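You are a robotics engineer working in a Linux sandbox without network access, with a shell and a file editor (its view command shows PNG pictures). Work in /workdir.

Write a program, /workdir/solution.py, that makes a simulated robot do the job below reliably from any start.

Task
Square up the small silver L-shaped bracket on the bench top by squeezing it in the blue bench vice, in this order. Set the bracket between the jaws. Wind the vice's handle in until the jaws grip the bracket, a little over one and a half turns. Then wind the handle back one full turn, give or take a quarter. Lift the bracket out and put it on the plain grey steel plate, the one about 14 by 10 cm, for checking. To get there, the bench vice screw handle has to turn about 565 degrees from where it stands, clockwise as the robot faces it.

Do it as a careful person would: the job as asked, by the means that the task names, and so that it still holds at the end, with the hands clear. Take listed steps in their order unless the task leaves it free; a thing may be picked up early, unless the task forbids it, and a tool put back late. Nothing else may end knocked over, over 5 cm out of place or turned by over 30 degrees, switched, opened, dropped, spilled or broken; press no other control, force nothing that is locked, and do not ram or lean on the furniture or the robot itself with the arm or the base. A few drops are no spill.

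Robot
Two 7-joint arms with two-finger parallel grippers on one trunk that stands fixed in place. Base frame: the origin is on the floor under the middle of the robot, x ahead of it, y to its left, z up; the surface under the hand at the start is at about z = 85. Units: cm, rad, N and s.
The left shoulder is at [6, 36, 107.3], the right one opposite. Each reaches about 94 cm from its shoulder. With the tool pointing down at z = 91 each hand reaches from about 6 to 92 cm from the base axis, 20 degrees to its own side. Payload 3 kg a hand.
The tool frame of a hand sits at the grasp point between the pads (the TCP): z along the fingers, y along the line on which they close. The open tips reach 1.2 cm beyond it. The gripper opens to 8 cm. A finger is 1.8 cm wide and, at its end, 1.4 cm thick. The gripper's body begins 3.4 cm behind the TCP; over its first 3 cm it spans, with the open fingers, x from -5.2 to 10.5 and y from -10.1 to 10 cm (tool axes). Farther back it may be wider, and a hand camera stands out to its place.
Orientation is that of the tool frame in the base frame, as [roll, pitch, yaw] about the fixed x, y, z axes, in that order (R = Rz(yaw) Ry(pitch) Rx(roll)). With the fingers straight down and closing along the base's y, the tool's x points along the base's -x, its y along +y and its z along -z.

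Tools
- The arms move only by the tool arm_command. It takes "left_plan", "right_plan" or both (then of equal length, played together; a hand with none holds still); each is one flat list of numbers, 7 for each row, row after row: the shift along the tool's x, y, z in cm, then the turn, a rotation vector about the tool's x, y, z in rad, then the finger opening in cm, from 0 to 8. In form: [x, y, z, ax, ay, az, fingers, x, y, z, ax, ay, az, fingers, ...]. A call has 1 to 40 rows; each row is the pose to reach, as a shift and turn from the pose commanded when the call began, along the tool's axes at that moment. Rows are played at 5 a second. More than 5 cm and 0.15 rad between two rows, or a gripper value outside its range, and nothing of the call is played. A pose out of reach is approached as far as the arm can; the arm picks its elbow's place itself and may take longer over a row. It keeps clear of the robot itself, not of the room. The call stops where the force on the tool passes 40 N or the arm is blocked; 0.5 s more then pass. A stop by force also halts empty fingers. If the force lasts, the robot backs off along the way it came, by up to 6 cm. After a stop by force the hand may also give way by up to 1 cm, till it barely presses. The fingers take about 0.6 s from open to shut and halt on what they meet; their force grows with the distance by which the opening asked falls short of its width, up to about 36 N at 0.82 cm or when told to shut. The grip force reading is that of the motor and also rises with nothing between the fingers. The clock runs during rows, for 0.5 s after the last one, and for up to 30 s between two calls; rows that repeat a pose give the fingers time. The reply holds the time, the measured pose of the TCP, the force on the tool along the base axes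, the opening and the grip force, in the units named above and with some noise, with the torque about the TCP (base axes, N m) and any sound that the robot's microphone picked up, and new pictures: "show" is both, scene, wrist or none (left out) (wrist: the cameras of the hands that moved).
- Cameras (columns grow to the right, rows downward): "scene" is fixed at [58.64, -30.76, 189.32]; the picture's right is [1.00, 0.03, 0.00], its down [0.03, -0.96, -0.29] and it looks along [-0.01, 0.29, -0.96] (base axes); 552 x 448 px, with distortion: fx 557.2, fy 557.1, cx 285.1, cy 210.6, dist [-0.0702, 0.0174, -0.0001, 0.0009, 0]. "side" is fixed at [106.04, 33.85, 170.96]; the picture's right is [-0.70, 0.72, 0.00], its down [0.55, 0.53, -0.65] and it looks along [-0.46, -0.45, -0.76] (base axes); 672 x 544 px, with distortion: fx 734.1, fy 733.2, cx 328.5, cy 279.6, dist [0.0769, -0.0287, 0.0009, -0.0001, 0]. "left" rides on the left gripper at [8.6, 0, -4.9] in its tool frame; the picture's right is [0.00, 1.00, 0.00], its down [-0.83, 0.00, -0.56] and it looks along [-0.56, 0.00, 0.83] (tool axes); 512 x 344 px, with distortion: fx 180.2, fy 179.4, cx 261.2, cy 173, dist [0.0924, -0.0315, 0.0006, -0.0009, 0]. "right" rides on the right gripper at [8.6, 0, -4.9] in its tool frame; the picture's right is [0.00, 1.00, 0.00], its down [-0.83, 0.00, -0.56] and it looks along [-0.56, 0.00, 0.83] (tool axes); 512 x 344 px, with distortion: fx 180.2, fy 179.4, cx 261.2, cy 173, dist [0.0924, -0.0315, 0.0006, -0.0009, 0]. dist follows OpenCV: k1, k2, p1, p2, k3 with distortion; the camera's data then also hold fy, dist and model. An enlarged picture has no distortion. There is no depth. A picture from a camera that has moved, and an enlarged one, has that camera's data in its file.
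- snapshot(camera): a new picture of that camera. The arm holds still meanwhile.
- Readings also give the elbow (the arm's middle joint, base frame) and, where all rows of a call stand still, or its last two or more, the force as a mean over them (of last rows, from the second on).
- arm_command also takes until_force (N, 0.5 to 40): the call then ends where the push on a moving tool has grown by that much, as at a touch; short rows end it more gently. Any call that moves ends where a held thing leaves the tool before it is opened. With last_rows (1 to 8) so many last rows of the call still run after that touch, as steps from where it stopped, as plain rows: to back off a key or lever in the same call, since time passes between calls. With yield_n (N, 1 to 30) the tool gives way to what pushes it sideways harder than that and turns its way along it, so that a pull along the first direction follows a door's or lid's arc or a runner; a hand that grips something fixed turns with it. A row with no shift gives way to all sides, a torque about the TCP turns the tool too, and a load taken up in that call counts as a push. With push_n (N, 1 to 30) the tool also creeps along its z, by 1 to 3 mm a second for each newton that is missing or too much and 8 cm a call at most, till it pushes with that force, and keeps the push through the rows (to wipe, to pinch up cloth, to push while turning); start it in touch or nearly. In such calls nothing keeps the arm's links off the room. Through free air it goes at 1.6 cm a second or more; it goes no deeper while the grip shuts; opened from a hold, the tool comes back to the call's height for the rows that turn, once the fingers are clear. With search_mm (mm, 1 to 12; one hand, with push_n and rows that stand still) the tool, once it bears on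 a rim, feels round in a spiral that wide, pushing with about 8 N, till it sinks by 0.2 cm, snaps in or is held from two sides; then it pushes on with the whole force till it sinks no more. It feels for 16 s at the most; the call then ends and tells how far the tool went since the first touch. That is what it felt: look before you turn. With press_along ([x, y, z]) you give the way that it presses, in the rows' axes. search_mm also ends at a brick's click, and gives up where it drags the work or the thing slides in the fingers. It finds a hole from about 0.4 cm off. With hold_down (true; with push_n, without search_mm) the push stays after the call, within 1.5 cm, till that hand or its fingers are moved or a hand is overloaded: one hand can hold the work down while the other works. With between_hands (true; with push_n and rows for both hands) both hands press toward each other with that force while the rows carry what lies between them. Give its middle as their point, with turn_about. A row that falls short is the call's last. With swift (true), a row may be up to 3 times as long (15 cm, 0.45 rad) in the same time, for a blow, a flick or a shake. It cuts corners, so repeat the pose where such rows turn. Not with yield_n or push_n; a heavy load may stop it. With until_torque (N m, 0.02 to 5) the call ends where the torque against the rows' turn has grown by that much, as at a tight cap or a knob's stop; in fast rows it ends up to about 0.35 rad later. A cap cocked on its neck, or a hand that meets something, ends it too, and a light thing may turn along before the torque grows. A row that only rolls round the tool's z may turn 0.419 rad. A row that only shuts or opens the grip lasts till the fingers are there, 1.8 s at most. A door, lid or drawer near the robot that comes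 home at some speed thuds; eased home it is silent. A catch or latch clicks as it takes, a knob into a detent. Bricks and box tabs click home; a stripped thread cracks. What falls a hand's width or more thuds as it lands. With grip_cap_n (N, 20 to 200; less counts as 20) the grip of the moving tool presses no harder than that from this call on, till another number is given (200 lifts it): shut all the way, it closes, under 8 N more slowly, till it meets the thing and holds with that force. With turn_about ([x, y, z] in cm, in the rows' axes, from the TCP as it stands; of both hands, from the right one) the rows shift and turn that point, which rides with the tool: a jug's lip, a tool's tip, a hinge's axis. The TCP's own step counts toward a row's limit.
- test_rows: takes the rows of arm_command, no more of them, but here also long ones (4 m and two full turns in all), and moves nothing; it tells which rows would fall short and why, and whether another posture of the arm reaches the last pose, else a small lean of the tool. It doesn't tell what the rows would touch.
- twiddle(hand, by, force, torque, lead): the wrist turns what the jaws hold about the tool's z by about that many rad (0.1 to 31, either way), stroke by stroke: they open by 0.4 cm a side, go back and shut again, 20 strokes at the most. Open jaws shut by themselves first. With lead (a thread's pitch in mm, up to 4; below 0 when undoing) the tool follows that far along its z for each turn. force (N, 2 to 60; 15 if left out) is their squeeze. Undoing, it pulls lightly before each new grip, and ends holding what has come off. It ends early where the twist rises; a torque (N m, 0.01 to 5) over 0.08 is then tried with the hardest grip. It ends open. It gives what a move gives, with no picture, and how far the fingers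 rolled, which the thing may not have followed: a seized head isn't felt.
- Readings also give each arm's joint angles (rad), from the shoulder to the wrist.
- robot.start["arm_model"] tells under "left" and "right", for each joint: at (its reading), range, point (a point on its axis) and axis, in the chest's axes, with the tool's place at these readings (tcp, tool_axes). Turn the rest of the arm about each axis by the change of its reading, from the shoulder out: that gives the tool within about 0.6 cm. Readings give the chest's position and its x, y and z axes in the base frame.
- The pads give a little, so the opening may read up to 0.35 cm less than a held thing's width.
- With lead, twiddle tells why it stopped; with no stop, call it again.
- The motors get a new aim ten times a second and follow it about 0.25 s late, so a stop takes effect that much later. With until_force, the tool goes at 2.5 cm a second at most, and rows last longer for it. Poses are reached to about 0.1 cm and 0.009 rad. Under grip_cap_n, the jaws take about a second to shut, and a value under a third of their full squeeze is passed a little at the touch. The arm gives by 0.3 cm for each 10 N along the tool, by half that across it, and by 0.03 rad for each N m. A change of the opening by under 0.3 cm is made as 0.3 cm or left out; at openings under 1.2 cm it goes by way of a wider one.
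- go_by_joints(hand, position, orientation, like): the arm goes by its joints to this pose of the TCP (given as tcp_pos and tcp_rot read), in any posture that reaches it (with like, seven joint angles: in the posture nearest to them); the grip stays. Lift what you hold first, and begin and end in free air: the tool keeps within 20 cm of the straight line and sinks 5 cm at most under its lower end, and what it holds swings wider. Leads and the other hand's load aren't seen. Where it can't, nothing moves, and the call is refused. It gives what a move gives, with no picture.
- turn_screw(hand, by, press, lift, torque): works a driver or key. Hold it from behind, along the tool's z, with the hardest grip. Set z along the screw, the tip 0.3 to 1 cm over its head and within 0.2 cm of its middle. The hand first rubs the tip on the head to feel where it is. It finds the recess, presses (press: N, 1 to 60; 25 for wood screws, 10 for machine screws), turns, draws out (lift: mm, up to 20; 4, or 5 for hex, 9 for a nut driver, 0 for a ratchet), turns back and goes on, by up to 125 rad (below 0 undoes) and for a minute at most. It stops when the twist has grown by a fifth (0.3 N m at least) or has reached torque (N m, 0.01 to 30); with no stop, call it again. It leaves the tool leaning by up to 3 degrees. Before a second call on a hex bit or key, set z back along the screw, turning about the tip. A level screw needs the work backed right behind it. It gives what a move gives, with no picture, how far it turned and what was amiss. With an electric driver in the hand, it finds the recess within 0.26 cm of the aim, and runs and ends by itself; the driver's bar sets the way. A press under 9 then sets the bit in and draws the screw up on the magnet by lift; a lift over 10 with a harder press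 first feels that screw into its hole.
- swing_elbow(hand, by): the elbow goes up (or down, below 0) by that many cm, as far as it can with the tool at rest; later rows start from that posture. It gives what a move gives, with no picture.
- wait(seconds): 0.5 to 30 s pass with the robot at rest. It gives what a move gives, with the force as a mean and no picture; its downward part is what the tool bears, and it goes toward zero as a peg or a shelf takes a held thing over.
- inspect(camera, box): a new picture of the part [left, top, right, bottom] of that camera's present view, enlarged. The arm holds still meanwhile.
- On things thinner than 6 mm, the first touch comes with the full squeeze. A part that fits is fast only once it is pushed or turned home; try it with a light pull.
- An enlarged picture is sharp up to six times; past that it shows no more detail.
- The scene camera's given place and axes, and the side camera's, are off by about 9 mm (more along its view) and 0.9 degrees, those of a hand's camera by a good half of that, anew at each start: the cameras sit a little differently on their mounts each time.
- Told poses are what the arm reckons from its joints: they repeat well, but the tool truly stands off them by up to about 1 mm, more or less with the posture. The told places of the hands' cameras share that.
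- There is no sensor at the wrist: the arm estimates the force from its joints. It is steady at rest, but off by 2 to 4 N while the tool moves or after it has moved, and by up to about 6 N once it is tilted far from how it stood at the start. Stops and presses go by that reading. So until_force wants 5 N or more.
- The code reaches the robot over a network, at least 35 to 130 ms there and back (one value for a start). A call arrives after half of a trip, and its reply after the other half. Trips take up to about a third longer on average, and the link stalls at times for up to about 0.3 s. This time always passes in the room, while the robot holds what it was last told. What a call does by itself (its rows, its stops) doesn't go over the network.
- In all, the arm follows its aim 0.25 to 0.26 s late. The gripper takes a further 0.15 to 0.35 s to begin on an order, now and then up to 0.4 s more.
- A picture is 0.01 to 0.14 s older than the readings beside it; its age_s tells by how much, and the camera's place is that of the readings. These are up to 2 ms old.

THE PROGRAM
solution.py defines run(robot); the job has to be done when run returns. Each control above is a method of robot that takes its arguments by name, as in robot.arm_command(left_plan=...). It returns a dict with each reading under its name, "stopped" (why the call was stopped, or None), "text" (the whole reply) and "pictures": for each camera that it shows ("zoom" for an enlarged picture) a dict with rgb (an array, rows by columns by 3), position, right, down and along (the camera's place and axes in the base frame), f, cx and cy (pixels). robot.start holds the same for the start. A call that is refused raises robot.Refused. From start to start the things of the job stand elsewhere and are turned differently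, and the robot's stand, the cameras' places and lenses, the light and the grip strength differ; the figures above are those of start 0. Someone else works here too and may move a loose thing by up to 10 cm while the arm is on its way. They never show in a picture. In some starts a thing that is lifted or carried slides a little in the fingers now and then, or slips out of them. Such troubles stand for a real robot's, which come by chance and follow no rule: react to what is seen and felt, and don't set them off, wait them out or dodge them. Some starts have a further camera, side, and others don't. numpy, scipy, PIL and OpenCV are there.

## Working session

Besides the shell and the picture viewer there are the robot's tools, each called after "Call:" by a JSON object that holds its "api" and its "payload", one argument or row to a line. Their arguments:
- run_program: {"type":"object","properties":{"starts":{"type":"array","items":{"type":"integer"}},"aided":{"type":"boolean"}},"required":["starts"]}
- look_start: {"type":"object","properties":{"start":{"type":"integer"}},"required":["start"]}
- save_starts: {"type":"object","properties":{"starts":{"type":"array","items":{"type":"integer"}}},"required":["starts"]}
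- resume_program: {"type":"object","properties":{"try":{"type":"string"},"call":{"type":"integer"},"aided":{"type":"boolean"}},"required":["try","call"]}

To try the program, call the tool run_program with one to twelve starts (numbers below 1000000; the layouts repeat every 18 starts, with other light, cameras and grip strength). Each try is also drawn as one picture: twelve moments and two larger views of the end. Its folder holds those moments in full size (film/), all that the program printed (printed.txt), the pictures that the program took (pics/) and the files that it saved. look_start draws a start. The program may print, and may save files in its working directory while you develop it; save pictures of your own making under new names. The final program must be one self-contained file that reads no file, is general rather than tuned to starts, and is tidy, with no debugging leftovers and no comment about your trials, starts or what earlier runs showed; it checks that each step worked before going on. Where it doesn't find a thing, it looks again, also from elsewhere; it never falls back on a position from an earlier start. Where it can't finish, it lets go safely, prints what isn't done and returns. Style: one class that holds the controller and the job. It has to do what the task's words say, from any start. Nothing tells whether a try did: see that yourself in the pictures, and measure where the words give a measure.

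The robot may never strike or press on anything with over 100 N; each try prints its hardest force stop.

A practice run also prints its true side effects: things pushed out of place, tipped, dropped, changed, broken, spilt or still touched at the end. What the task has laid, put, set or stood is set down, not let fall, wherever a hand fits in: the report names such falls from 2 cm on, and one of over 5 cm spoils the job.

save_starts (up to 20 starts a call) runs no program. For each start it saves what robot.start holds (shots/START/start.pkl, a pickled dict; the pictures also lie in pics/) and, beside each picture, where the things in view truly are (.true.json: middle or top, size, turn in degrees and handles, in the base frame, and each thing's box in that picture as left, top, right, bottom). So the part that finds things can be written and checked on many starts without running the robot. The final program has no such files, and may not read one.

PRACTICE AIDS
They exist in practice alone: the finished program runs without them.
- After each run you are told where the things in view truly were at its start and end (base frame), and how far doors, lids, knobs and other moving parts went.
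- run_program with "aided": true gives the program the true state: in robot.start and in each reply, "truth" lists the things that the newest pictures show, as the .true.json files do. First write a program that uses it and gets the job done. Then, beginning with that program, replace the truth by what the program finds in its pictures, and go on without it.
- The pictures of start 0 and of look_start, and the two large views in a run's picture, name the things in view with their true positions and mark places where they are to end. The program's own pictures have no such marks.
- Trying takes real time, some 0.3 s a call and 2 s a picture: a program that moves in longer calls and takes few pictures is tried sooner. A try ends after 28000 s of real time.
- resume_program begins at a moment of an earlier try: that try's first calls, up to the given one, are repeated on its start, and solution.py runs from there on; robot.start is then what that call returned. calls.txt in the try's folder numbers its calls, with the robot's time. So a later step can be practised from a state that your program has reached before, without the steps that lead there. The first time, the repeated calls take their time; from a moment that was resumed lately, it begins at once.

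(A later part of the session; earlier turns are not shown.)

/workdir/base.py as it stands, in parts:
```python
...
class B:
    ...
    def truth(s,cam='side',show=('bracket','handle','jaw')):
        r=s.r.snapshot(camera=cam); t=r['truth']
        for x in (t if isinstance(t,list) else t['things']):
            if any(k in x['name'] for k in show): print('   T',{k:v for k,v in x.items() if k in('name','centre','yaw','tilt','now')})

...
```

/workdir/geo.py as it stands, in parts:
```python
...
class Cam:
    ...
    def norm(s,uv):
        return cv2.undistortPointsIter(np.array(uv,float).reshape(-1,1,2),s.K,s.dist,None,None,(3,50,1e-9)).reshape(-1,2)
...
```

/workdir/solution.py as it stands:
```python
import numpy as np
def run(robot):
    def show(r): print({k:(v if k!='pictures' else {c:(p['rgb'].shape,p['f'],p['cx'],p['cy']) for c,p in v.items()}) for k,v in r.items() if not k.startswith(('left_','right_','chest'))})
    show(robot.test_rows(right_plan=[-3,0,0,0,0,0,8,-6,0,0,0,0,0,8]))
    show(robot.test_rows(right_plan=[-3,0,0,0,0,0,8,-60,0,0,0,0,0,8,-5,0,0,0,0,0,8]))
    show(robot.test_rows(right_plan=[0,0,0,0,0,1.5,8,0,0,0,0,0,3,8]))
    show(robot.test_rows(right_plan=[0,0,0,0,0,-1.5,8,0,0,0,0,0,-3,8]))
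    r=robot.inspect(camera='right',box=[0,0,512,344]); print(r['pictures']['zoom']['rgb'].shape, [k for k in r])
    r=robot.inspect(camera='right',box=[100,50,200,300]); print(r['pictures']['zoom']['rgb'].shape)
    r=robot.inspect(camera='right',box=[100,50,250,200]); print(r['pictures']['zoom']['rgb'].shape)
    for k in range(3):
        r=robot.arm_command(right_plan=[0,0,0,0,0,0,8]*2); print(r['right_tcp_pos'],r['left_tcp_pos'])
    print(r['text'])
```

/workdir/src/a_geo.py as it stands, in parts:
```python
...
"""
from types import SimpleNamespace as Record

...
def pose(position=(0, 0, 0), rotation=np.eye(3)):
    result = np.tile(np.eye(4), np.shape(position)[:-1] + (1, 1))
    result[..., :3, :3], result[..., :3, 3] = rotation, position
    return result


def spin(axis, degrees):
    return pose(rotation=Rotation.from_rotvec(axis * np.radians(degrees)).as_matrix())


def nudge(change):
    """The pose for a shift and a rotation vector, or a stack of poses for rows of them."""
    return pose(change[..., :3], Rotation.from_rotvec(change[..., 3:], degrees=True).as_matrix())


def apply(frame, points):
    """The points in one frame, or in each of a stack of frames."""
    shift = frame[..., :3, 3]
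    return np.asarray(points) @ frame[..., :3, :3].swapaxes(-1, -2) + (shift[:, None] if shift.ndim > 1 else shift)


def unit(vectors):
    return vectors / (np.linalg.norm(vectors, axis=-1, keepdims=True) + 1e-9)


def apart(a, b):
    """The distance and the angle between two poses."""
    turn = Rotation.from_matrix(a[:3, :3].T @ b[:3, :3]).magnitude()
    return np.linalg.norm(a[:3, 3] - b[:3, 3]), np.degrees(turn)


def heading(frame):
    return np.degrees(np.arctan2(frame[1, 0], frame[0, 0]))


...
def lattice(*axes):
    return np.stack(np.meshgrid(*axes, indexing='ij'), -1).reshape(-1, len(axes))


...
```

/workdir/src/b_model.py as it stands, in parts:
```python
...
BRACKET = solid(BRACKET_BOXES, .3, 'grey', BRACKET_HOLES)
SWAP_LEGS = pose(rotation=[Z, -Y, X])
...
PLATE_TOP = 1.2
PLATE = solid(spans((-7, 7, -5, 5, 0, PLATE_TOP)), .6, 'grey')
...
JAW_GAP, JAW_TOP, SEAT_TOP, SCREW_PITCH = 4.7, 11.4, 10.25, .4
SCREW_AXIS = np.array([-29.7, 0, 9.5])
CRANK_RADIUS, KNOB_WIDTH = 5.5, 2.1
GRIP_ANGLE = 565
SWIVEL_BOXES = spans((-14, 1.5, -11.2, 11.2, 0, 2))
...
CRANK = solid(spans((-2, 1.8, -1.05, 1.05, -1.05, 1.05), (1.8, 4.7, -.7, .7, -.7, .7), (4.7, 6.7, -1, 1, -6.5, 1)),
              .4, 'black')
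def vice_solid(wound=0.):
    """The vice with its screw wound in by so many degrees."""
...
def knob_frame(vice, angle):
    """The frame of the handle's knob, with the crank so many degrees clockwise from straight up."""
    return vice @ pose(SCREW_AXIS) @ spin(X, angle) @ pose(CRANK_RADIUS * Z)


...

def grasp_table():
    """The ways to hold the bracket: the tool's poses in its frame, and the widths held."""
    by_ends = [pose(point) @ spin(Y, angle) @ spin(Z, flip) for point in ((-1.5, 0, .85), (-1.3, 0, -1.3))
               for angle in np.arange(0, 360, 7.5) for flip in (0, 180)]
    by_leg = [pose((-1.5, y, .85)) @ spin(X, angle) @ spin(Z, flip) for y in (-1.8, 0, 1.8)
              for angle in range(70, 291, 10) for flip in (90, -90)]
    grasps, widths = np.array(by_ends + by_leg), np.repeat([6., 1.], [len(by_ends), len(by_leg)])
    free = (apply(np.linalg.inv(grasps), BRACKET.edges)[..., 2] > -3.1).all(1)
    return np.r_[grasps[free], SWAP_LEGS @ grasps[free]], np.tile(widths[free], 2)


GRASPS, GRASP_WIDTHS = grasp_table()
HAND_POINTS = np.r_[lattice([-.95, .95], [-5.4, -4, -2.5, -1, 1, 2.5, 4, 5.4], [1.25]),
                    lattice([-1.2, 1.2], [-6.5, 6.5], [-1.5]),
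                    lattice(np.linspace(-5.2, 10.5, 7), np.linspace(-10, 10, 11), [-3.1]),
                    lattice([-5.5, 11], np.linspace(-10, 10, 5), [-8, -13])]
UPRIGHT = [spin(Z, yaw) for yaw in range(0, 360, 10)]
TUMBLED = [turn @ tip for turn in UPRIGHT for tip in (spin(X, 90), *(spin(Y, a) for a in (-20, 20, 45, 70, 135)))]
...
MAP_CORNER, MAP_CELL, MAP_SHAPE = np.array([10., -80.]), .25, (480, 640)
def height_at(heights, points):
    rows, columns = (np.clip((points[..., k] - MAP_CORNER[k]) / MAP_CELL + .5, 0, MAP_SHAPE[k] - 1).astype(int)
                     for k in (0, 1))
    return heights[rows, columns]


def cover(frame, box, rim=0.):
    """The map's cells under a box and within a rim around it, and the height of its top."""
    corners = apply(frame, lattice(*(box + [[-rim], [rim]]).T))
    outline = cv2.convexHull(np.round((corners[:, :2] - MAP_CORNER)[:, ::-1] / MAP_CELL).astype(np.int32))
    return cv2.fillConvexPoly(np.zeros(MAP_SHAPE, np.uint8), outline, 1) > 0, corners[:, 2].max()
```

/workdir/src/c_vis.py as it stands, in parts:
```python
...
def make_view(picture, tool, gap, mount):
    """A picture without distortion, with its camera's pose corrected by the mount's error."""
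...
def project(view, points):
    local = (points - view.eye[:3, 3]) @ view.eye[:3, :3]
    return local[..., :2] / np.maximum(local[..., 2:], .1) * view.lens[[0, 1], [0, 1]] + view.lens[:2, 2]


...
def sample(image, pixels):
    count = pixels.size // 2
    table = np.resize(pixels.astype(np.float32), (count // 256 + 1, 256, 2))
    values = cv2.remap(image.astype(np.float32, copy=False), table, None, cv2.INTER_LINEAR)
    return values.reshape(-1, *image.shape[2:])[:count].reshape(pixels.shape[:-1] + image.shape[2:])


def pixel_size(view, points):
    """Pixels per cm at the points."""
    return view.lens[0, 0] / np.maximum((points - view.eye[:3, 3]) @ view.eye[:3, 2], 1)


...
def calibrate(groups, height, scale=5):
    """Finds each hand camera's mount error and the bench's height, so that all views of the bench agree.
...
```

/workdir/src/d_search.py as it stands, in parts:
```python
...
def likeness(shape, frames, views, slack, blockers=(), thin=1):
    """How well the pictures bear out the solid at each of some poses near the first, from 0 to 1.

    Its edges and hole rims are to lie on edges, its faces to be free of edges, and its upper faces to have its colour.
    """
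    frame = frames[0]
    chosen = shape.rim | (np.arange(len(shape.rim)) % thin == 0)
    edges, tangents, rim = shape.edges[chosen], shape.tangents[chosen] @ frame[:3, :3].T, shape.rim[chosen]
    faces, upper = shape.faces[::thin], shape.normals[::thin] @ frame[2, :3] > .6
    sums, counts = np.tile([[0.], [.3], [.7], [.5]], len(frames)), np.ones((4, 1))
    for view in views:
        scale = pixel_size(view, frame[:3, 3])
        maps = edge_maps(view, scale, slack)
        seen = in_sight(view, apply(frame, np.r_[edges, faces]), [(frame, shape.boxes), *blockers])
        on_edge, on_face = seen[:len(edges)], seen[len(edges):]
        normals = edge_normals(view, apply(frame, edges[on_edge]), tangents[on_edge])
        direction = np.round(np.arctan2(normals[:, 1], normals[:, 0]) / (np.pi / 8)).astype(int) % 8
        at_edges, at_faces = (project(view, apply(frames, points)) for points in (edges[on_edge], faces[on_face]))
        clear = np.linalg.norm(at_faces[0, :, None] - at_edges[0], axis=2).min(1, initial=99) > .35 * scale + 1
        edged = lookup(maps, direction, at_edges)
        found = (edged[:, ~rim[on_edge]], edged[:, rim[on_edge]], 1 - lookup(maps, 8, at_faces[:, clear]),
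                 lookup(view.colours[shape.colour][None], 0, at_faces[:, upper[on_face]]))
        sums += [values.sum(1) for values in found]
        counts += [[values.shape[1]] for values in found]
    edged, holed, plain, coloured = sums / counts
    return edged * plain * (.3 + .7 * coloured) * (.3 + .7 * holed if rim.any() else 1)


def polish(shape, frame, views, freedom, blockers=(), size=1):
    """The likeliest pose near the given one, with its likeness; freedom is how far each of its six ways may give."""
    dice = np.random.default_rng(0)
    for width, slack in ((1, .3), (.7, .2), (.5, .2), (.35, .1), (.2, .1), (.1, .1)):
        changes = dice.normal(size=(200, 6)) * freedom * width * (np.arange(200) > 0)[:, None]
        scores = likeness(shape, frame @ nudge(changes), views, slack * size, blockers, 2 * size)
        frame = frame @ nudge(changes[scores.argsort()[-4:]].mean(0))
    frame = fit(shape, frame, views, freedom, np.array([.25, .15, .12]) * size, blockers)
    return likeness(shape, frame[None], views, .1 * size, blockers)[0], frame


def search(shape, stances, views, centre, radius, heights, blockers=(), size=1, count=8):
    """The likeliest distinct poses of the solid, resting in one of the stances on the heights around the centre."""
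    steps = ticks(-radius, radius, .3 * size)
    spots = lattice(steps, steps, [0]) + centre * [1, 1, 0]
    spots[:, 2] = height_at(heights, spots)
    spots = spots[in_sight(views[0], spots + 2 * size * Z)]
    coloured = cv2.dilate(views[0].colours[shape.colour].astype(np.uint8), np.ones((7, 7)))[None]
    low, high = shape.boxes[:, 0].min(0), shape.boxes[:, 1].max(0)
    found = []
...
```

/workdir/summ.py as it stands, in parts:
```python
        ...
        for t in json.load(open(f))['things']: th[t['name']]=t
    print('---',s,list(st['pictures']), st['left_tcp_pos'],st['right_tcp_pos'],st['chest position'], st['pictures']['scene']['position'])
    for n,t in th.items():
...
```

View /workdir/v/a.png

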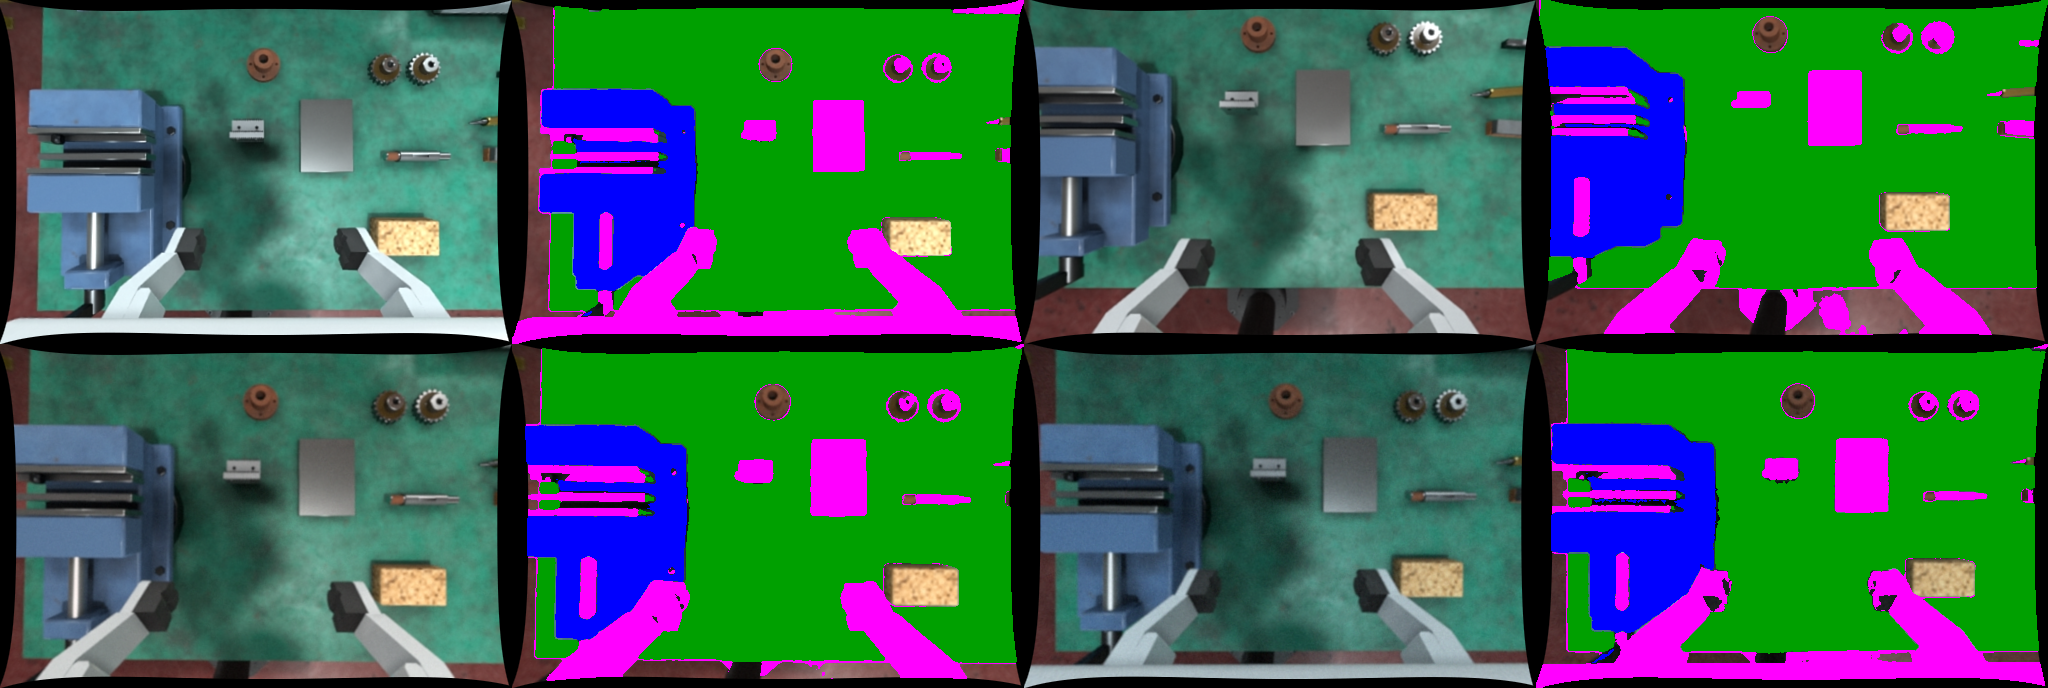

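```bash
cd /workdir; cat > src/e_arm.py <<'E'

# ---------------------------------------------------------------- the arms

SIDES = {'left': 1, 'right': -1}
FINGERS_DOWN = spin(X, 180)
ARM_LENGTH, WRIST_BEHIND, WRIST_ASIDE = 71.9, 20.7, 8.8


def leaning(position, lean, yaw):
    """A tool pose with the camera on the side of the yaw, and the fingers leaning from straight down to that side."""
    return pose(position) @ spin(Z, yaw) @ spin(Y, -lean) @ FINGERS_DOWN


def lean_of(tools):
    """The rotation vectors that tip straight down onto the tools' z."""
    fingers = tools[..., :3, 2]
    return unit(np.cross(-Z, fingers)) * np.degrees(np.arccos(np.clip(-fingers[..., 2:], -1, 1)))


def yaw_of(tools):
    return np.degrees(np.arctan2(tools[..., 1, 0] + tools[..., 0, 1], tools[..., 0, 0] - tools[..., 1, 1]))


def nearest_turn(angle, to):
    return to + (angle - to + 180) % 360 - 180

E
cat > src/f_job.py <<'E'

class BracketJob:
    """The controller of both arms, what it knows of the bench, and the job. A setback raises RuntimeError."""

    STROKE, KNOB_LEAN, TIGHT_FORCE = 50, 20, 14

    def __init__(self, robot):
        self.robot, self.state = robot, robot.start
        self.shoulders, self.cameras, self.surveyed = {}, {}, {}
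        self.mounts = {hand: np.eye(4) for hand in SIDES}
        self.openings = {hand: 8. for hand in SIDES}
        for hand in SIDES:
            self.shoulders[hand] = np.add(robot.start['chest position'], robot.start['arm_model'][hand]['point'][0])
            view = self.view_of(hand, robot.start['pictures'][hand])
            self.cameras[hand] = Record(frame=np.linalg.inv(self.tool(hand)) @ view.told, lens=view.lens,
                                        size=np.array(view.rgb.shape[1::-1]))
            self.surveyed[hand] = [view]
        self.hand = None
        self.bench = 85.
        self.bare = np.zeros(MAP_SHAPE, bool)
        self.vice = self.plate = self.bracket = self.held = None
        self.vice_shape = vice_solid()
        self.crank, self.wound = 0., 0.
        self.mistrust = {hand: np.zeros(len(GRASPS)) for hand in SIDES}

    # ------------------------------------------------------------ the job

    def run(self):
        steps = [('find the vice and the plate', self.survey),
                 ('set the bracket between the jaws and wind them shut on it', self.squeeze),
                 ('wind the handle back one turn', self.slacken),
                 ('put the bracket on the plate', lambda: self.bring('plate'))]
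        try:
            while steps:
                steps[0][1]()
                steps.pop(0)
        except (RuntimeError, self.robot.Refused) as setback:
            print(f'Gave up: {setback}. Not done: {"; ".join(name for name, _ in steps)}.')
        else:
            print('The bracket was squeezed in the vice and lies on the plate.')
        try:
            self.let_go()
            self.use(None)
        except (RuntimeError, self.robot.Refused) as setback:
            print(f'Not done: draw the hand back ({setback}).')

    def squeeze(self):
        """Seats the bracket and winds in till the jaws grip it; a grip at the wrong turn starts it over."""
        for _ in range(3):
            self.bring('vice')
            if self.wind(GRIP_ANGLE + 60) and self.wound > GRIP_ANGLE - 35:
                return
            print(f'The jaws did not grip as they should at {self.wound:.0f} degrees; opening them again.')
            self.wind(0)
            self.leave_knob()
        raise RuntimeError('the jaws do not grip the bracket')

    def slacken(self):
        goal = self.wound - 360
        for _ in range(3):
            self.wind(goal)
            self.leave_knob()
            if abs(self.wound - goal) < 30:
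                return
        raise RuntimeError('the handle does not go back a turn')

    def bring(self, place):
        """Carries the bracket to 'vice' or 'plate', by way of the bench if need be, till it is seen set down there."""
        set_down = False
        for _ in range(12):
            try:
                self.find_bracket()
                if set_down and self.arrived(place):
                    return
                set_down = False
                self.pick(place)
                self.put(place)
                set_down = True
            except RuntimeError as setback:
                print(f'On the way to the {place}: {setback}; trying again.')
                self.let_go()
        raise RuntimeError(f'the bracket does not get to the {place}')

    def arrived(self, place):
        if self.bracket[2, 2] < np.cos(np.radians(7)):
            return False
        if place == 'vice':
            local = np.linalg.inv(self.vice) @ self.bracket
            off = abs(local[:3, 3] - (-JAW_GAP / 2, 0, SEAT_TOP + 2))
            return (off < (.6, .7, .5)).all() and abs(local[0, 0]) > np.cos(np.radians(8))
        self.find_plate()
        points = apply(np.linalg.inv(self.plate) @ self.bracket, BRACKET.edges)
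        return (abs(points[:, :2]) < PLATE.boxes[0, 1, :2]).all() and abs(points[:, 2].min() - PLATE_TOP) < .5

    # ------------------------------------------------------------ moving

    def tool(self, hand=None):
        hand = hand or self.hand
        return pose(self.state[f'{hand}_tcp_pos'], Rotation.from_euler('xyz', self.state[f'{hand}_tcp_rot']).as_matrix())

    def gap(self):
        return self.state[f'{self.hand}_finger_gap']

    def bearing(self, hand, points):
        way = points - self.shoulders[hand]
        return np.degrees(np.arctan2(way[..., 1], way[..., 0]))

    def middle_yaw(self, hand, tools):
        """The yaw at which the wrist stands in the middle of its travel."""
        return self.bearing(hand, tools[..., :3, 3]) + 134 * SIDES[hand]

    def spare_reach(self, hand, tools):
        way = tools[..., :3, 3] - WRIST_BEHIND * tools[..., :3, 2] - self.shoulders[hand]
        along = (way * tools[..., :3, 2]).sum(-1)
        return ARM_LENGTH - np.hypot(along, np.sqrt((way * way).sum(-1) - along ** 2) - WRIST_ASIDE)

    def clearance(self, tools, heights, held=None):
        """How high the hand, with the bracket if it holds it, stands over all that is under it."""
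        points = apply(tools, HAND_POINTS if held is None else np.r_[HAND_POINTS, apply(held, BRACKET.edges[:80])])
        return (points[..., 2] - height_at(heights, points)).min(1)

    def route(self, start, goal, step):
        """Poses from the start to the goal in steps that a row may take, yawing the way that the wrist can."""
        ends = np.array([start, goal])
        yaws = nearest_turn(yaw_of(ends), self.middle_yaw(self.hand, ends))
        first, last = np.c_[ends[:, :3, 3], lean_of(ends), yaws]
        turn = np.linalg.norm((last - first)[3:6]) + abs(last - first)[6]
        count = int(max(np.linalg.norm((last - first)[:3]) / step, turn / 7.5)) + 1
        return [nudge(way[:6]) @ spin(Z, way[6]) @ FINGERS_DOWN for way in np.linspace(first, last, count + 1)[1:]]

    def play(self, poses, touch=None):
        """Takes the tool through the poses; with touch (N), tells whether a push of that much ended it."""
        for first in range(0, len(poses), 40):
            steps = np.linalg.inv(self.tool()) @ np.array(poses[first:first + 40])
            rows = np.c_[steps[:, :3, 3], Rotation.from_matrix(steps[:, :3, :3]).as_rotvec(),
                         np.full(len(steps), self.openings[self.hand])]
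            plan = {f'{self.hand}_plan': rows.ravel().tolist()}
            if len(poses) > 4 and 'fall short' in self.robot.test_rows(**plan)['text']:
                raise RuntimeError('the arm cannot go that way')
            self.state = self.robot.arm_command(**plan, **({'until_force': touch} if touch else {}))
            stopped = self.state['stopped']
            if stopped and 'left the tool' in stopped:
                raise RuntimeError('it slipped out of the fingers')
            if stopped and not touch:
                raise RuntimeError('the arm met something')
            if stopped:
                return True
        if np.greater(apart(self.tool(), poses[-1]), (.8, 4)).any():
            raise RuntimeError('the arm did not get there')
        return False

    def move(self, *goals, step=3.5, touch=None):
        poses = [self.tool()]
        for goal in goals:
            poses += self.route(poses[-1], goal, step) + [goal]
        return self.play(poses[1:] + poses[-1:], touch)

    def fingers(self, opening):
        self.openings[self.hand] = opening
        self.play([self.tool()] * 3)

    def rise(self, height):
        self.move(pose(height * Z) @ self.tool(), step=1.5)

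    def travel(self, goal):
        """Goes to the pose, over whatever stands in between."""
        start, heights = self.tool(), self.heights(bracket=self.held is None)
        margin, step = (3., 3.5) if self.held is None else (2., 2.)

        def lack(first, last):
            return margin - self.clearance(np.array([first] + self.route(first, last, 1)), heights, self.held).min()
        if lack(start, goal) <= 0:
            self.move(goal, step=step)
        else:
            ends = [pose((max(start[2, 3], goal[2, 3]) - end[2, 3]) * Z) @ end for end in (start, goal)]
            self.move(*(pose(max(lack(*ends), 0) * Z) @ np.array(ends)), goal, step=step)

    def use(self, hand):
        """Makes this the working hand, and draws the other one back to its own side."""
        if self.hand not in (hand, None):
            rest = np.array([54, 37 * SIDES[self.hand], self.bench + 31])
            self.travel(leaning(rest, 0, yaw_of(self.tool())))
        self.hand = hand

    def let_go(self):
        """Sets down what is still between the fingers, opens them and draws back."""
        if self.hand is None:
            return
        if self.held is not None:
            self.state = self.robot.wait(seconds=1)
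            if self.gap() > .4:
                lowest = pose((self.bench + 2 - self.tool()[2, 3]) * Z) @ self.tool()
                try:
                    self.move(lowest, step=.4, touch=6)
                except RuntimeError as setback:
                    print(f'While setting it down: {setback}.')
            self.bracket, self.held = self.tool() @ self.held, None
            self.bracket[2, 3] = height_at(self.heights(), self.bracket[:3, 3]) + 2
        self.fingers(8.)
        self.rise(np.clip(3.5 - self.clearance(self.tool()[None], self.heights(bracket=True))[0], 0, 10))

    # ------------------------------------------------------------ what stands on the bench

    def fixtures(self):
        known = ((self.vice, self.vice_shape), (self.plate, PLATE))
        return [(frame, shape.boxes) for frame, shape in known if frame is not None]

    def knob(self, further=0.):
        return knob_frame(self.vice, self.crank + self.wound + further)

    def heights(self, clutter=3., bracket=False):
        """The map of heights; bench that was never seen bare counts as clutter of that height."""
        heights = (self.bench + clutter * ~self.bare).astype(np.float32)
        things = self.fixtures()
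        if self.vice is not None and clutter:
            things += [(self.vice, SWIVEL_BOXES), (self.knob(), CRANK.boxes)]
        if bracket and self.bracket is not None:
            things.append((self.bracket, BRACKET.boxes))
        for frame, boxes in things:
            for box in boxes:
                cells, top = cover(frame, box)
                heights[cells] = np.maximum(heights[cells], top)
        return heights

    def explain(self, frame, boxes, rim):
        """Notes that the bench is hidden there by a known thing, and not by clutter."""
        for box in boxes:
            self.bare |= cover(frame, box, rim)[0]

    def note_bare(self, view):
        cells = np.c_[MAP_CORNER + MAP_CELL * lattice(*map(np.arange, MAP_SHAPE)), np.full(self.bare.size, self.bench)]
        green = cv2.morphologyEx(view.colours['green'].astype(np.uint8), cv2.MORPH_CLOSE, np.ones((3, 3)))
        self.bare |= (sample(green, project(view, cells)) > .99).reshape(MAP_SHAPE)

    # ------------------------------------------------------------ looking

    def view_of(self, hand, picture):
        return make_view(picture, self.tool(hand), self.state[f'{hand}_finger_gap'], self.mounts[hand])

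    def snap(self, point=None, width=None):
        """A picture by the working hand: all of its view, or enlarged to so many cm around a point."""
        if point is None:
            return self.view_of(self.hand, self.robot.snapshot(camera=self.hand)['pictures'][self.hand])
        camera = self.cameras[self.hand]
        aim = Record(eye=self.tool() @ camera.frame @ self.mounts[self.hand], lens=camera.lens)
        half = camera.size / 2 * np.clip(width * pixel_size(aim, point) / camera.size[0], .2, .98)
        middle = np.clip(project(aim, point), half, camera.size - half)
        box = np.r_[middle - half, middle + half].round().astype(int).tolist()
        return self.view_of(self.hand, self.robot.inspect(camera=self.hand, box=box)['pictures']['zoom'])

    def hover(self, point, height, back=0., hand=None):
        """Brings a hand's camera that high over the point and that far back from it, or as near to there as it can."""
        heights, choices = self.heights(bracket=self.held is None), []
        for name in [self.hand] if self.held is not None else [hand] if hand else SIDES:
            bearing = self.bearing(name, point)
            tool = leaning(point + height * Z, 30, bearing + 12 * SIDES[name])
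            tool[:3, 3] -= tool[:3, :3] @ self.cameras[name].frame[:3, 3]
            retreats = lattice(np.arange(0, 40, 1.5), [0], np.arange(0, 20, 1.5))
            tools = pose((retreats + back * X) * (-1, 0, 1) @ spin(Z, bearing)[:3, :3].T) @ tool
            fine = (self.spare_reach(name, tools) > 2) & (self.clearance(tools, heights, self.held) > 3)
            costs = np.where(fine, retreats.sum(1), np.inf) + 6 * (name != self.hand)
            choices.append((costs.min(), name, tools[costs.argmin()]))
        cost, name, tool = min(choices, key=lambda choice: choice[0])
        if np.isinf(cost):
            raise RuntimeError('there is no place to look from')
        self.use(name)
        self.travel(tool)

    def lookouts(self, first=None):
        """Wide pictures from over the first point, and then from over every part of the bench."""
        points = [np.array([x, y, self.bench]) for x, y in ((80, -15), (90, -30), (65, -25), (80, 20), (62, 10), (92, 0))]
        for point in points if first is None else [first * (1, 1, 0) + self.bench * Z] + points:
            self.hover(point, 32)
            view = self.snap()
            self.note_bare(view)
            yield view

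    def survey(self):
        """Turns each hand about over the bench, calibrates its camera from those views, and finds vice and plate."""
        self.use('right')
        for hand, side in SIDES.items():
            self.use(hand)
            for x, y, height, lean, yaw in ((58, 22, 28, 12, 165), (62, 22, 27, 0, 110), (66, 14, 25, 20, 55),
                                            (70, 14, 25, 0, 0), (72, 14, 25, 35, 0)):
                self.move(leaning((x, y * side, self.bench + height), lean, yaw * side))
                self.surveyed[hand].append(self.snap())
        for guess in self.bench + np.array([0, -4, 4, -8, 8]):
            mounts, level, agreed = calibrate(list(self.surveyed.values()), guess)
            if min(agreed) > 150:
                break
        else:
            raise RuntimeError('the cameras cannot be calibrated')
        self.mounts, self.bench = dict(zip(SIDES, mounts)), level
        for views in self.surveyed.values():
            for view in views:
                self.note_bare(view)
        self.find_vice()
        self.find_plate()

    def find_vice(self):
        surveyed = sum(self.surveyed.values(), [])
        others = [views[k] for views in self.surveyed.values() for k in (-1, -3)]
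        for view in chain(others[::2], self.lookouts()):
            views = [view] + [other for other in others if other is not view]
            guesses = search(self.vice_shape, UPRIGHT, views, view.eye[:3, 3], 30, self.heights(0), size=4, count=4)
            score, frame = polish(self.vice_shape, guesses, views, (1, 1, 0, 0, 0, 4), size=3)
            if score > .36:
                self.vice = frame
                self.measure_vice(surveyed)
                self.explain(self.vice, self.vice_shape.boxes, 1.5)
                self.measure_crank(surveyed, 180)
                return
        raise RuntimeError('the vice is not to be seen')

    def measure_vice(self, views):
        blockers = [] if self.bracket is None else [(self.bracket, BRACKET.boxes)]
        self.vice = fit(self.vice_shape, self.vice, views, (.5, .5, .3, 0, 0, 1), (.4, .25, .2), blockers)

    def measure_crank(self, views, span):
        """Corrects the angle of the crank by up to the span, from the pictures."""
        angles = np.arange(-span, span, span / 36)
        scores = [likeness(CRANK, self.knob(angle)[None], views, .2, self.fixtures(), 2)[0] for angle in angles]
        return angles[np.argmax(scores)]

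    def find_plate(self):
        """Finds the plate in a picture from where the hand is, or else looks for it."""
        def near():
            if self.plate is not None:
                yield self.snap()
            else:
                yield from (views[-1] for views in reversed(self.surveyed.values()))
        known, self.plate = self.plate, None
        for view in chain([self.snap()], self.lookouts(None if known is None else known[:3, 3])):
            blockers = self.fixtures() + ([] if self.bracket is None else [(self.bracket_now(), BRACKET.boxes)])
            score, frame = polish(PLATE, [] if known is None else [known], [view], (.3, .3, 0, 0, 0, 2), blockers, 2)
            if score < .55:
                guesses = search(PLATE, UPRIGHT[:18], [view], view.eye[:3, 3], 30, self.heights(0), blockers, 2, 4)
                score, frame = polish(PLATE, guesses, [view], (.6, .6, 0, 0, 0, 4), blockers, 2)
            if score > .5:
                self.plate = frame
                self.explain(frame, PLATE.boxes, 1.5)
                return
        self.plate = known
        raise RuntimeError('the plate is not to be seen')

    def bracket_now(self):
        return self.bracket if self.held is None else self.tool() @ self.held

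    def find_bracket(self):
        """Looks closely where the bracket should be; failing that, looks for it all over the bench."""
        last = None if self.bracket is None else self.bracket[:3, 3]
        if last is not None and self.examine(self.bracket):
            return
        for round_, view in enumerate(self.lookouts(last)):
            stances = UPRIGHT + (TUMBLED[::2] if round_ else [])
            guesses = search(BRACKET, stances, [view], view.eye[:3, 3], 24, self.heights(0), self.fixtures())
            rated = sorted((polish(BRACKET, [guess], [view], (.3, .3, 0, 0, 0, 4), self.fixtures()) for guess in guesses),
                           key=lambda entry: -entry[0])
            tried = []
            for score, guess in rated:
                if score > .2 and len(tried) < 2 and all(apart(guess, other)[0] > 6 for other in tried):
                    tried.append(guess)
                    if self.examine(guess):
                        return
        raise RuntimeError('the bracket is not to be seen')

    def examine(self, guess):
        """Measures the bracket from close by, near the guess and in any stance; tells whether it is there."""
        point, blockers = guess[:3, 3], self.fixtures()
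        self.hover(point, 19, 6)
        views = [self.snap(point, 26)]
        self.hover(point, 18, hand=self.hand)
        views.insert(0, self.snap(point, 26))
        guesses = [guess]
        for stances in ([], UPRIGHT, TUMBLED):
            if stances:
                guesses += search(BRACKET, stances, views, point, 10, self.heights(0), blockers)
            score, frame = polish(BRACKET, guesses, views, (.3, .3, .3, 5, 5, 5), blockers)
            if score > .6:
                break
            guesses = [frame]
        if score > .45:
            self.bracket = levelled(frame)
            self.explain(self.bracket, BRACKET.boxes, 1.2)
        return score > .45

    # ------------------------------------------------------------ carrying the bracket

    def strain(self, hand, tools, heights):
        """How awkward each tool pose is for the arm; infinite if it is out of reach or the hand has no room."""
        shape, tools = tools.shape[:-2], tools.reshape(-1, 4, 4)
        spare, lean = self.spare_reach(hand, tools), np.linalg.norm(lean_of(tools), axis=1)
        twist = nearest_turn(yaw_of(tools) - self.middle_yaw(hand, tools), 0) * SIDES[hand]
        fine = (spare > .5) & (lean < 62) & (abs(twist) < 146) & (abs(tools[:, 2, 1]) < .65)
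        fine[fine] = self.clearance(tools[fine], heights) > .05
        cost = ((lean - 25) / 30) ** 2 + .6 * np.maximum(2.5 - spare, 0) + abs(twist + 120) / 120
        return np.where(fine, cost, np.inf).reshape(shape)

    def places(self, place):
        """The poses in which the bracket may rest in the 'vice', on the 'plate' or on the bare 'bench'."""
        if place == 'vice':
            poses = self.vice @ pose((-JAW_GAP / 2, -.15, SEAT_TOP + 2)) @ np.array(UPRIGHT[::18])
        elif place == 'plate':
            poses = self.plate @ pose((PLATE_TOP + 2) * Z) @ np.array(UPRIGHT[::3])
        else:
            free = (self.heights() < self.bench + .1).astype(np.uint8)
            room = cv2.distanceTransform(free, cv2.DIST_L2, 5) * MAP_CELL
            spots = lattice(np.arange(55, 88, 3.), np.arange(-36, 37, 3.), [self.bench + 2])
            poses = (pose(spots[height_at(room, spots) > 7])[:, None] @ np.array(UPRIGHT[::3])).reshape(-1, 4, 4)
        return np.r_[poses, poses @ SWAP_LEGS]

    def detours(self, place, heights):
        """Poses on the bench, and how awkward it is to take the bracket on from each of them to its place."""
        poses = self.places('bench')
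        onward = np.full(len(poses), 20.)
        for hand in SIDES:
            last = self.strain(hand, self.places(place)[:, None] @ GRASPS, heights).min(0) + self.grasp_costs(hand)
            usable = np.isfinite(last)
            costs = self.strain(hand, poses[:, None] @ GRASPS[usable], heights) + last[usable]
            onward = np.minimum(onward, costs.min(1, initial=np.inf))
        return poses, onward

    def grasp_costs(self, hand):
        return 1.5 * (GRASP_WIDTHS < 2) + self.mistrust[hand]

    def choose(self, place, options):
        """Of the (hand, grasps, costs) given, the best hand, grasp and pose to set the bracket down in, and whether
        that is its place."""
        heights = self.heights()
        for direct in (True, False):
            poses, onward = (self.places(place), np.zeros(1)) if direct else self.detours(place, heights)
            choices = []
            for hand, grasps, costs in options:
                usable = np.flatnonzero(np.isfinite(costs))
                total = self.strain(hand, poses[:, None] @ grasps[usable], heights) + costs[usable] + onward[:, None]
                if np.isfinite(total).any():
                    row, column = np.unravel_index(total.argmin(), total.shape)
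                    choices.append((total.min(), hand, usable[column], poses[row]))
            if choices and (not direct or min(choice[0] for choice in choices) < 9):
                return *min(choices, key=lambda choice: choice[0])[1:], direct
        raise RuntimeError('no hand can carry the bracket from where it is')

    def sight_bracket(self, expected, freedom):
        """The bracket's pose in a picture from where the hand is; it has to be near the pose expected."""
        view = self.snap(expected[:3, 3], 17)
        score, frame = polish(BRACKET, [expected], [view], freedom, self.fixtures())
        if score < .42:
            raise RuntimeError('the bracket is not where it was')
        return frame, score, view

    def pick(self, place):
        heights = self.heights()
        hand, index, _, _ = self.choose(place, [
            (hand, GRASPS, self.strain(hand, self.bracket @ GRASPS, heights) + self.grasp_costs(hand)) for hand in SIDES])
        grasp = GRASPS[index]
        alike = (GRASPS[:, :3, :3] * grasp[:3, :3]).sum((1, 2)) > 2.97
        across = (self.bracket @ grasp)[:3, 1]
        above = pose(4.5 * unit(Z - across * across[2]))
        self.use(hand)
        self.mistrust[hand][alike] += 1
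        self.travel(above @ self.bracket @ grasp)
        self.bracket = self.sight_bracket(self.bracket, (.3, .3, .2, 0, 0, 2))[0]
        if self.move(above @ self.bracket @ grasp, self.bracket @ grasp, step=.6, touch=8):
            self.rise(3)
            raise RuntimeError('the fingers touched something')
        self.bracket = self.sight_bracket(self.bracket, (.2, .2, .1, 0, 0, 1))[0]
        self.held = np.linalg.inv(self.tool()) @ self.bracket
        self.fingers(0.)
        if abs(self.gap() - GRASP_WIDTHS[index]) > .4:
            raise RuntimeError('the fingers did not close on the bracket')
        self.mistrust[hand][alike] -= 1
        self.held[1, 3] = np.linalg.inv(grasp)[1, 3]
        self.held = np.linalg.inv(self.tool()) @ self.sight_bracket(self.bracket_now(), (.1, .1, .1, 0, 0, 2))[0]

    def check_hold(self):
        """Looks at how the bracket sits in the fingers, and returns that picture."""
        expected = self.bracket_now()
        frame, score, view = self.sight_bracket(expected, (.5, .5, .5, 7, 7, 7))
        if score > polish(BRACKET, [expected], [view], (.03, .03, .03, .3, .3, .3), self.fixtures())[0] + .05:
            self.held = np.linalg.inv(self.tool()) @ frame
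        self.bracket = self.bracket_now()
        return view

    def put(self, place):
        """Carries the held bracket over its place, lines it up there by eye, and lowers it till it rests."""
        def aim():
            grasp = np.linalg.inv(self.held)
            _, _, goal, direct = self.choose(place, [(self.hand, grasp[None], np.zeros(1))])
            return goal @ grasp, direct
        over = pose(2.4 * Z)
        goal, direct = aim()
        for _ in range(5):
            self.travel(over @ goal)
            view = self.check_hold()
            if direct and place == 'vice':
                self.measure_vice([view])
            elif direct:
                self.find_plate()
            goal, direct = aim()
            if np.greater(apart(over @ goal, self.tool()), (1, 4)).any():
                continue
            self.move(over @ goal, step=.5)
            for _ in range(2):
                self.move(pose(-.6 * Z) @ goal, step=.25, touch=6)
                if self.tool()[2, 3] < goal[2, 3] + .45:
                    self.bracket, self.held = goal @ self.held, None
                    self.fingers(8.)
                    self.rise(5)
                    return
            self.move(over @ goal, step=.5)
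        raise RuntimeError('the bracket does not settle in its place')

    # ------------------------------------------------------------ the handle

    def knob_grip(self, roll, further=0.):
        """The tool's pose on the knob, rolled about it from above, with the camera away from the vice."""
        place = pose(self.knob(further)[:3, 3], self.vice[:3, :3])
        return place @ spin(X, roll) @ spin(Y, -self.KNOB_LEAN) @ spin(Z, 180) @ FINGERS_DOWN

    def take_knob(self, roll):
        """Grips the knob, or grips it anew, with the hand rolled by that much."""
        for _ in range(3):
            if self.hand and apart(self.tool(), self.knob())[0] < 1:
                self.fingers(4.6)
            else:
                self.use('left' if self.knob()[1, 3] > 0 else 'right')
                self.measure_vice(self.surveyed[self.hand])
                self.travel(pose(7 * Z) @ self.knob_grip(0))
                self.sight_knob()
                if self.move(pose(4 * Z) @ self.knob_grip(0), self.knob_grip(0), step=.6, touch=10):
                    self.leave_knob()
                    continue
            if not self.move(self.knob_grip(roll), touch=15):
                self.fingers(0.)
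                if abs(self.gap() - KNOB_WIDTH) < .45:
                    return
            self.leave_knob()
        raise RuntimeError('the fingers do not get hold of the handle')

    def leave_knob(self):
        self.fingers(8.)
        self.move(self.knob_grip(0), pose(7 * Z) @ self.knob_grip(0), step=1.5)
        self.sight_knob()

    def sight_knob(self):
        error = self.measure_crank([self.snap(apply(self.vice, SCREW_AXIS + 3 * X), 28)], 90)
        if abs(error) > 6:
            self.wound += error

    def wind(self, goal):
        """Turns the handle, stroke by stroke, till it is wound in by the goal; tells whether it went tight before."""
        sense, stops = np.sign(goal - self.wound), 0
        while sense * (goal - self.wound) > 3:
            self.take_knob(-sense * self.STROKE / 2)
            sweep = min(self.STROKE, abs(goal - self.wound))
            closing = sense > 0 and self.wound + sweep > GRIP_ANGLE - 15
            angles = sense * np.linspace(0, sweep, int(sweep / (1.4 if closing else 5)) + 2)[1:]
            tight = self.play([self.knob_grip(angle - sense * self.STROKE / 2, angle) for angle in angles],
                              self.TIGHT_FORCE + 8 * (sense < 0))
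            _, y, z = apply(np.linalg.inv(self.vice), self.tool()[:3, 3]) - SCREW_AXIS
            self.wound = nearest_turn(np.degrees(np.arctan2(-y, z)) - self.crank, self.wound)
            self.vice_shape = vice_solid(min(self.wound, GRIP_ANGLE))
            stops = stops + 1 if tight else 0
            if stops > 2 or tight and sense > 0 and self.wound > GRIP_ANGLE:
                return True
        return False


def run(robot):
    BracketJob(robot).run()
E
python3 - <<'E'
s=open('/workdir/src/d_search.py').read()
a=s.index('def polish'); b=s.index('def search')
s=s[:a]+'''def polish(shape, guesses, views, freedom, blockers=(), size=1):
    """The likeness and the pose of the likeliest pose near any of the guesses.

    freedom is how far each of the pose's six ways may give; size makes the work coarser, for larger things.
    """
    dice, best = np.random.default_rng(0), (0., None)
    for frame in guesses:
        for width, slack in ((1, .3), (.7, .2), (.5, .2), (.35, .1), (.2, .1), (.1, .1)):
            changes = dice.normal(size=(200, 6)) * freedom * width * (np.arange(200) > 0)[:, None]
            scores = likeness(shape, frame @ nudge(changes), views, slack * size, blockers, 2 * size)
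            frame = frame @ nudge(changes[scores.argsort()[-4:]].mean(0))
        frame = fit(shape, frame, views, freedom, np.array([.25, .15, .12]) * size, blockers)
        score = likeness(shape, frame[None], views, .1 * size, blockers)[0]
        if score >= best[0]:
            best = score, frame
    return best


'''+s[b:]
open('/workdir/src/d_search.py','w').write(s)
s=open('/workdir/src/b_model.py').read()
s=s.replace('''def grasp_table():''','''def levelled(bracket):
    """The bracket's pose with its lower leg as the base, and set level if it is nearly so."""
    bracket = max(bracket, bracket @ SWAP_LEGS, key=lambda frame: frame[2, 2])
    return pose(bracket[:3, 3]) @ spin(Z, heading(bracket)) if bracket[2, 2] > np.cos(np.radians(5)) else bracket


def grasp_table():''')
open('/workdir/src/b_model.py','w').write(s)
s=open('/workdir/src/a_geo.py').read()
s=s.replace("from types import","from itertools import chain\nfrom types import")
open('/workdir/src/a_geo.py','w').write(s)
s=open('/workdir/src/f_job.py').read()
a=s.index("        def near():"); b=s.index("        known, self.plate = self.plate, None")
s=s[:a]+s[b:]
s=s.replace("                self.measure_crank(surveyed, 180)","                self.crank = self.measure_crank(surveyed, 180)")
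s=s.replace('"""Corrects the angle of the crank by up to the span, from the pictures."""','"""How far, within the span, the pictures show the crank from where it is believed to stand."""')
open('/workdir/src/f_job.py','w').write(s)
E
cat > hook.py <<'E'


# ================= dev hook
import pickle as _pk, time as _tm, traceback as _tb
np.set_printoptions(precision=2, suppress=True, linewidth=200)
_log = open('log.txt', 'w'); _views = []
def L(*a): print(*a, file=_log, flush=True)
def F(f): return 'None' if f is None else '%s %s' % (f[:3, 3], Rotation.from_matrix(f[:3, :3]).as_euler('xyz', degrees=True).round(1))
class Proxy:
    def __init__(s, r): s.r = r; s.start = r.start; s.Refused = r.Refused; s.n = 0; s.job = None; s.carried = 0; s.truth = {}
    def __getattr__(s, name):
        def call(**kw):
            s.n += 1
            if name == 'arm_command': kw = inject(s, kw)
            try: rep = getattr(s.r, name)(**kw)
            except Exception as e: L('  !', name, e); raise
            h = s.job.hand
            if name == 'arm_command':
                snd = [l for l in rep['text'].split('\n') if 'sound' in l or 'heard' in l]
                L('    c%d t%.0f %s n%d%s' % (s.n, rep['time_s'], h[0], len(kw[h + '_plan']) // 7, 'g' if 'until_force' in kw else ''), rep[h + '_tcp_pos'], 'F', rep[h + '_ft_force'], 'gap', rep[h + '_finger_gap'], np.round(rep[h + '_joint angles'], 1), (rep['stopped'] or '')[:110], *snd)
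            elif name == 'test_rows':
                if 'short' in rep['text']: L('    test', rep['text'])
            elif 'truth' in rep and name != 'wait':
                for t in rep['truth']:
                    v = {'rough bracket': (t.get('centre'), t.get('yaw'), t.get('tilt')), 'bench vice screw handle': (t.get('now'), t.get('handles')), 'bright steel plate': (t.get('centre'), t.get('yaw'))}.get(t['name'])
                    if v and v != s.truth.get(t['name']): s.truth[t['name']] = v; L('    TRUE', t['name'], v)
            return rep
        return call
def inject(s, kw): return kw
_polish = polish
def polish(shape, guesses, views, freedom, blockers=(), size=1):
    r = _polish(shape, guesses, views, freedom, blockers, size)
    L('    polish', {id(BRACKET): 'br', id(PLATE): 'pl'}.get(id(shape), 'vice'), len(guesses), [getattr(v, 'no', -1) for v in views], '%.2f' % r[0], F(r[1]))
    for v in views[:2]:
        if hasattr(v, 'no'): _views[v.no].setdefault('fits', []).append(({id(BRACKET): 'br', id(PLATE): 'pl'}.get(id(shape), 'vice'), r[0], r[1]))
    return r
class Dev(BracketJob):
    def view_of(self, hand, picture):
        v = super().view_of(hand, picture); v.no = len(_views)
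        _views.append(dict(hand=hand, pic=picture, tool=self.tool(hand), gap=self.state[hand + '_finger_gap'], call=self.robot.n, vice=getattr(self, 'vice', None), plate=getattr(self, 'plate', None), ang=getattr(self, 'crank', 0) + getattr(self, 'wound', 0), wound=getattr(self, 'wound', 0), truth=dict(self.robot.truth)))
        return v
def _wrap(name):
    f = getattr(BracketJob, name)
    def g(self, *a, **k):
        t = _tm.process_time()
        if name not in ('choose', 'measure_vice', 'measure_crank', 'arrived'): L('>', name, *[x if isinstance(x, (str, int, float)) else '' for x in a])
        try: r = f(self, *a, **k)
        except RuntimeError as e: L('< X', name, e); raise
        x = {'measure_vice': lambda: F(self.vice), 'measure_crank': lambda: (r, self.crank, self.wound), 'wind': lambda: (r, self.wound), 'choose': lambda: (r[0], r[1], F(r[2]), r[3]), 'survey': lambda: (self.bench, [m[:3, 3] for m in self.mounts.values()]), 'check_hold': lambda: F(self.held), 'pick': lambda: F(self.held), 'examine': lambda: (r, F(self.bracket)), 'arrived': lambda: r}.get(name)
        if x: L('<', name, x(), 'cpu%.0f' % (_tm.process_time() - t))
        return r
    setattr(Dev, name, g)
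for _n in 'survey bring find_bracket examine pick put choose check_hold measure_vice measure_crank find_plate wind let_go arrived leave_knob'.split(): _wrap(_n)
def run(robot):
    p = Proxy(robot); job = Dev(p); p.job = job
    try: job.run()
    except Exception: L(_tb.format_exc()); print(_tb.format_exc()[-400:])
    _pk.dump(dict(views=_views, mounts=job.mounts, bench=job.bench, bare=job.bare), open('views.pkl', 'wb'))
E
cat > mk.sh <<'E'
#!/bin/bash
# mk.sh dev [extra.py] | final
cd /workdir; cat src/*.py > solution.py
if [ "$1" = dev ]; then cat hook.py >> solution.py; [ -n "$2" ] && cat $2 >> solution.py; fi
python3 -c "import ast;ast.parse(open('solution.py').read())"; wc -l solution.py
E
chmod +x mk.sh; ./mk.sh dev; python3 -c "import dev"; python3 -m pyflakes solution.py 2>&1 | head
```

```text
1112 solution.py
python3.13: No module named pyflakes
```

Call:
{"api": "run_program", "payload": {
  "starts": [1],
  "aided": true
}}

```text
start 1: the program ran to its end; ended at 373 s after 264 calls; force stops 0; side effects: none; picture: runs/008_start1/film.png
truly, at the start (base frame, cm): rough bracket middle [85.0, -11.0, 87.0], turned 90.0 degrees; bench vice top [79.7, 10.0, 95.3], turned -90.0 degrees; bench vice screw handle middle [56.9, 10.0, 97.3], turned to -0.0 degrees (shut 0.0, open 360.0); bright steel plate middle [84.0, -26.0, 85.6], turned -180.0 degrees; sanding block middle [65.0, -40.0, 86.5], turned 90.0 degrees; bench vice jaw middle [74.4, 10.0, 94.7], slid to -0.0 (shut 1.1, open -5.0); rusty shaft middle [80.0, -43.0, 86.1], turned 90.0 degrees
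truly, at the end (base frame, cm): rough bracket middle [80.0, 9.9, 97.3], turned 90.0 degrees; bench vice top [79.7, 10.0, 95.3], turned -90.0 degrees; bench vice screw handle middle [56.9, 12.8, 95.1], turned to -77.7 degrees (shut 0.0, open 360.0); bright steel plate middle [84.0, -26.0, 85.6], turned -180.0 degrees; sanding block middle [65.0, -40.0, 86.5], turned 90.0 degrees; bench vice jaw middle [74.3, 10.0, 94.7], slid to -0.09 (shut 1.1, open -5.0); rusty shaft middle [80.0, -43.0, 86.1], turned 90.0 degrees
truly, parts that move: bench vice screw handle turns from 0 (shut) to 360 (open) degrees: -0 at the start, -77.7 to 544.4 on the way, -77.7 at the end; bench vice jaw slides from 11 (shut) to -50 (open) mm: -0 at the start, -0.9 to 6 on the way, -0.9 at the end; ultrasonic bath timer dial turns from 0 (shut) to 60 (open) degrees: 0 at the start, 0 to 0 on the way, 0 at the end; ultrasonic bath start button slides from 0 (shut) to 4 (open) mm: -0 at the start, -0 to -0 on the way, -0 at the end; ultrasonic bath lid turns from 0 (shut) to 105 (open) degrees: -0 at the start, -0 to -0 on the way, -0 at the end
The jaws did not grip as they should at 625 degrees; opening them again.
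On the way to the vice: the arm cannot go that way; trying again.
On the way to the vice: the arm cannot go that way; trying again.
On the way to the vice: the arm cannot go that way; trying again.
On the way to the vice: the arm cannot go that way; trying again.
On the way to the vice: the arm cannot go that way; trying again.
On the way to the vice: the arm cannot go that way; trying again.
On the way to the vice: the arm cannot go that way; trying again.
On the way to the vice: the arm cannot go that way; trying again.
On the way to the vice: the arm cannot go that way; trying again.
On the way to the vice: the arm cannot go that way; trying again.
On the way to the vice: the arm cannot go that way; trying again.
On the way to the vice: the arm cannot go that way; trying again.
Gave up: the bracket does not get to the vice. Not done: set the bracket between the jaws and wind them shut on it; wind the handle back one turn; put the bracket on the plate.
```

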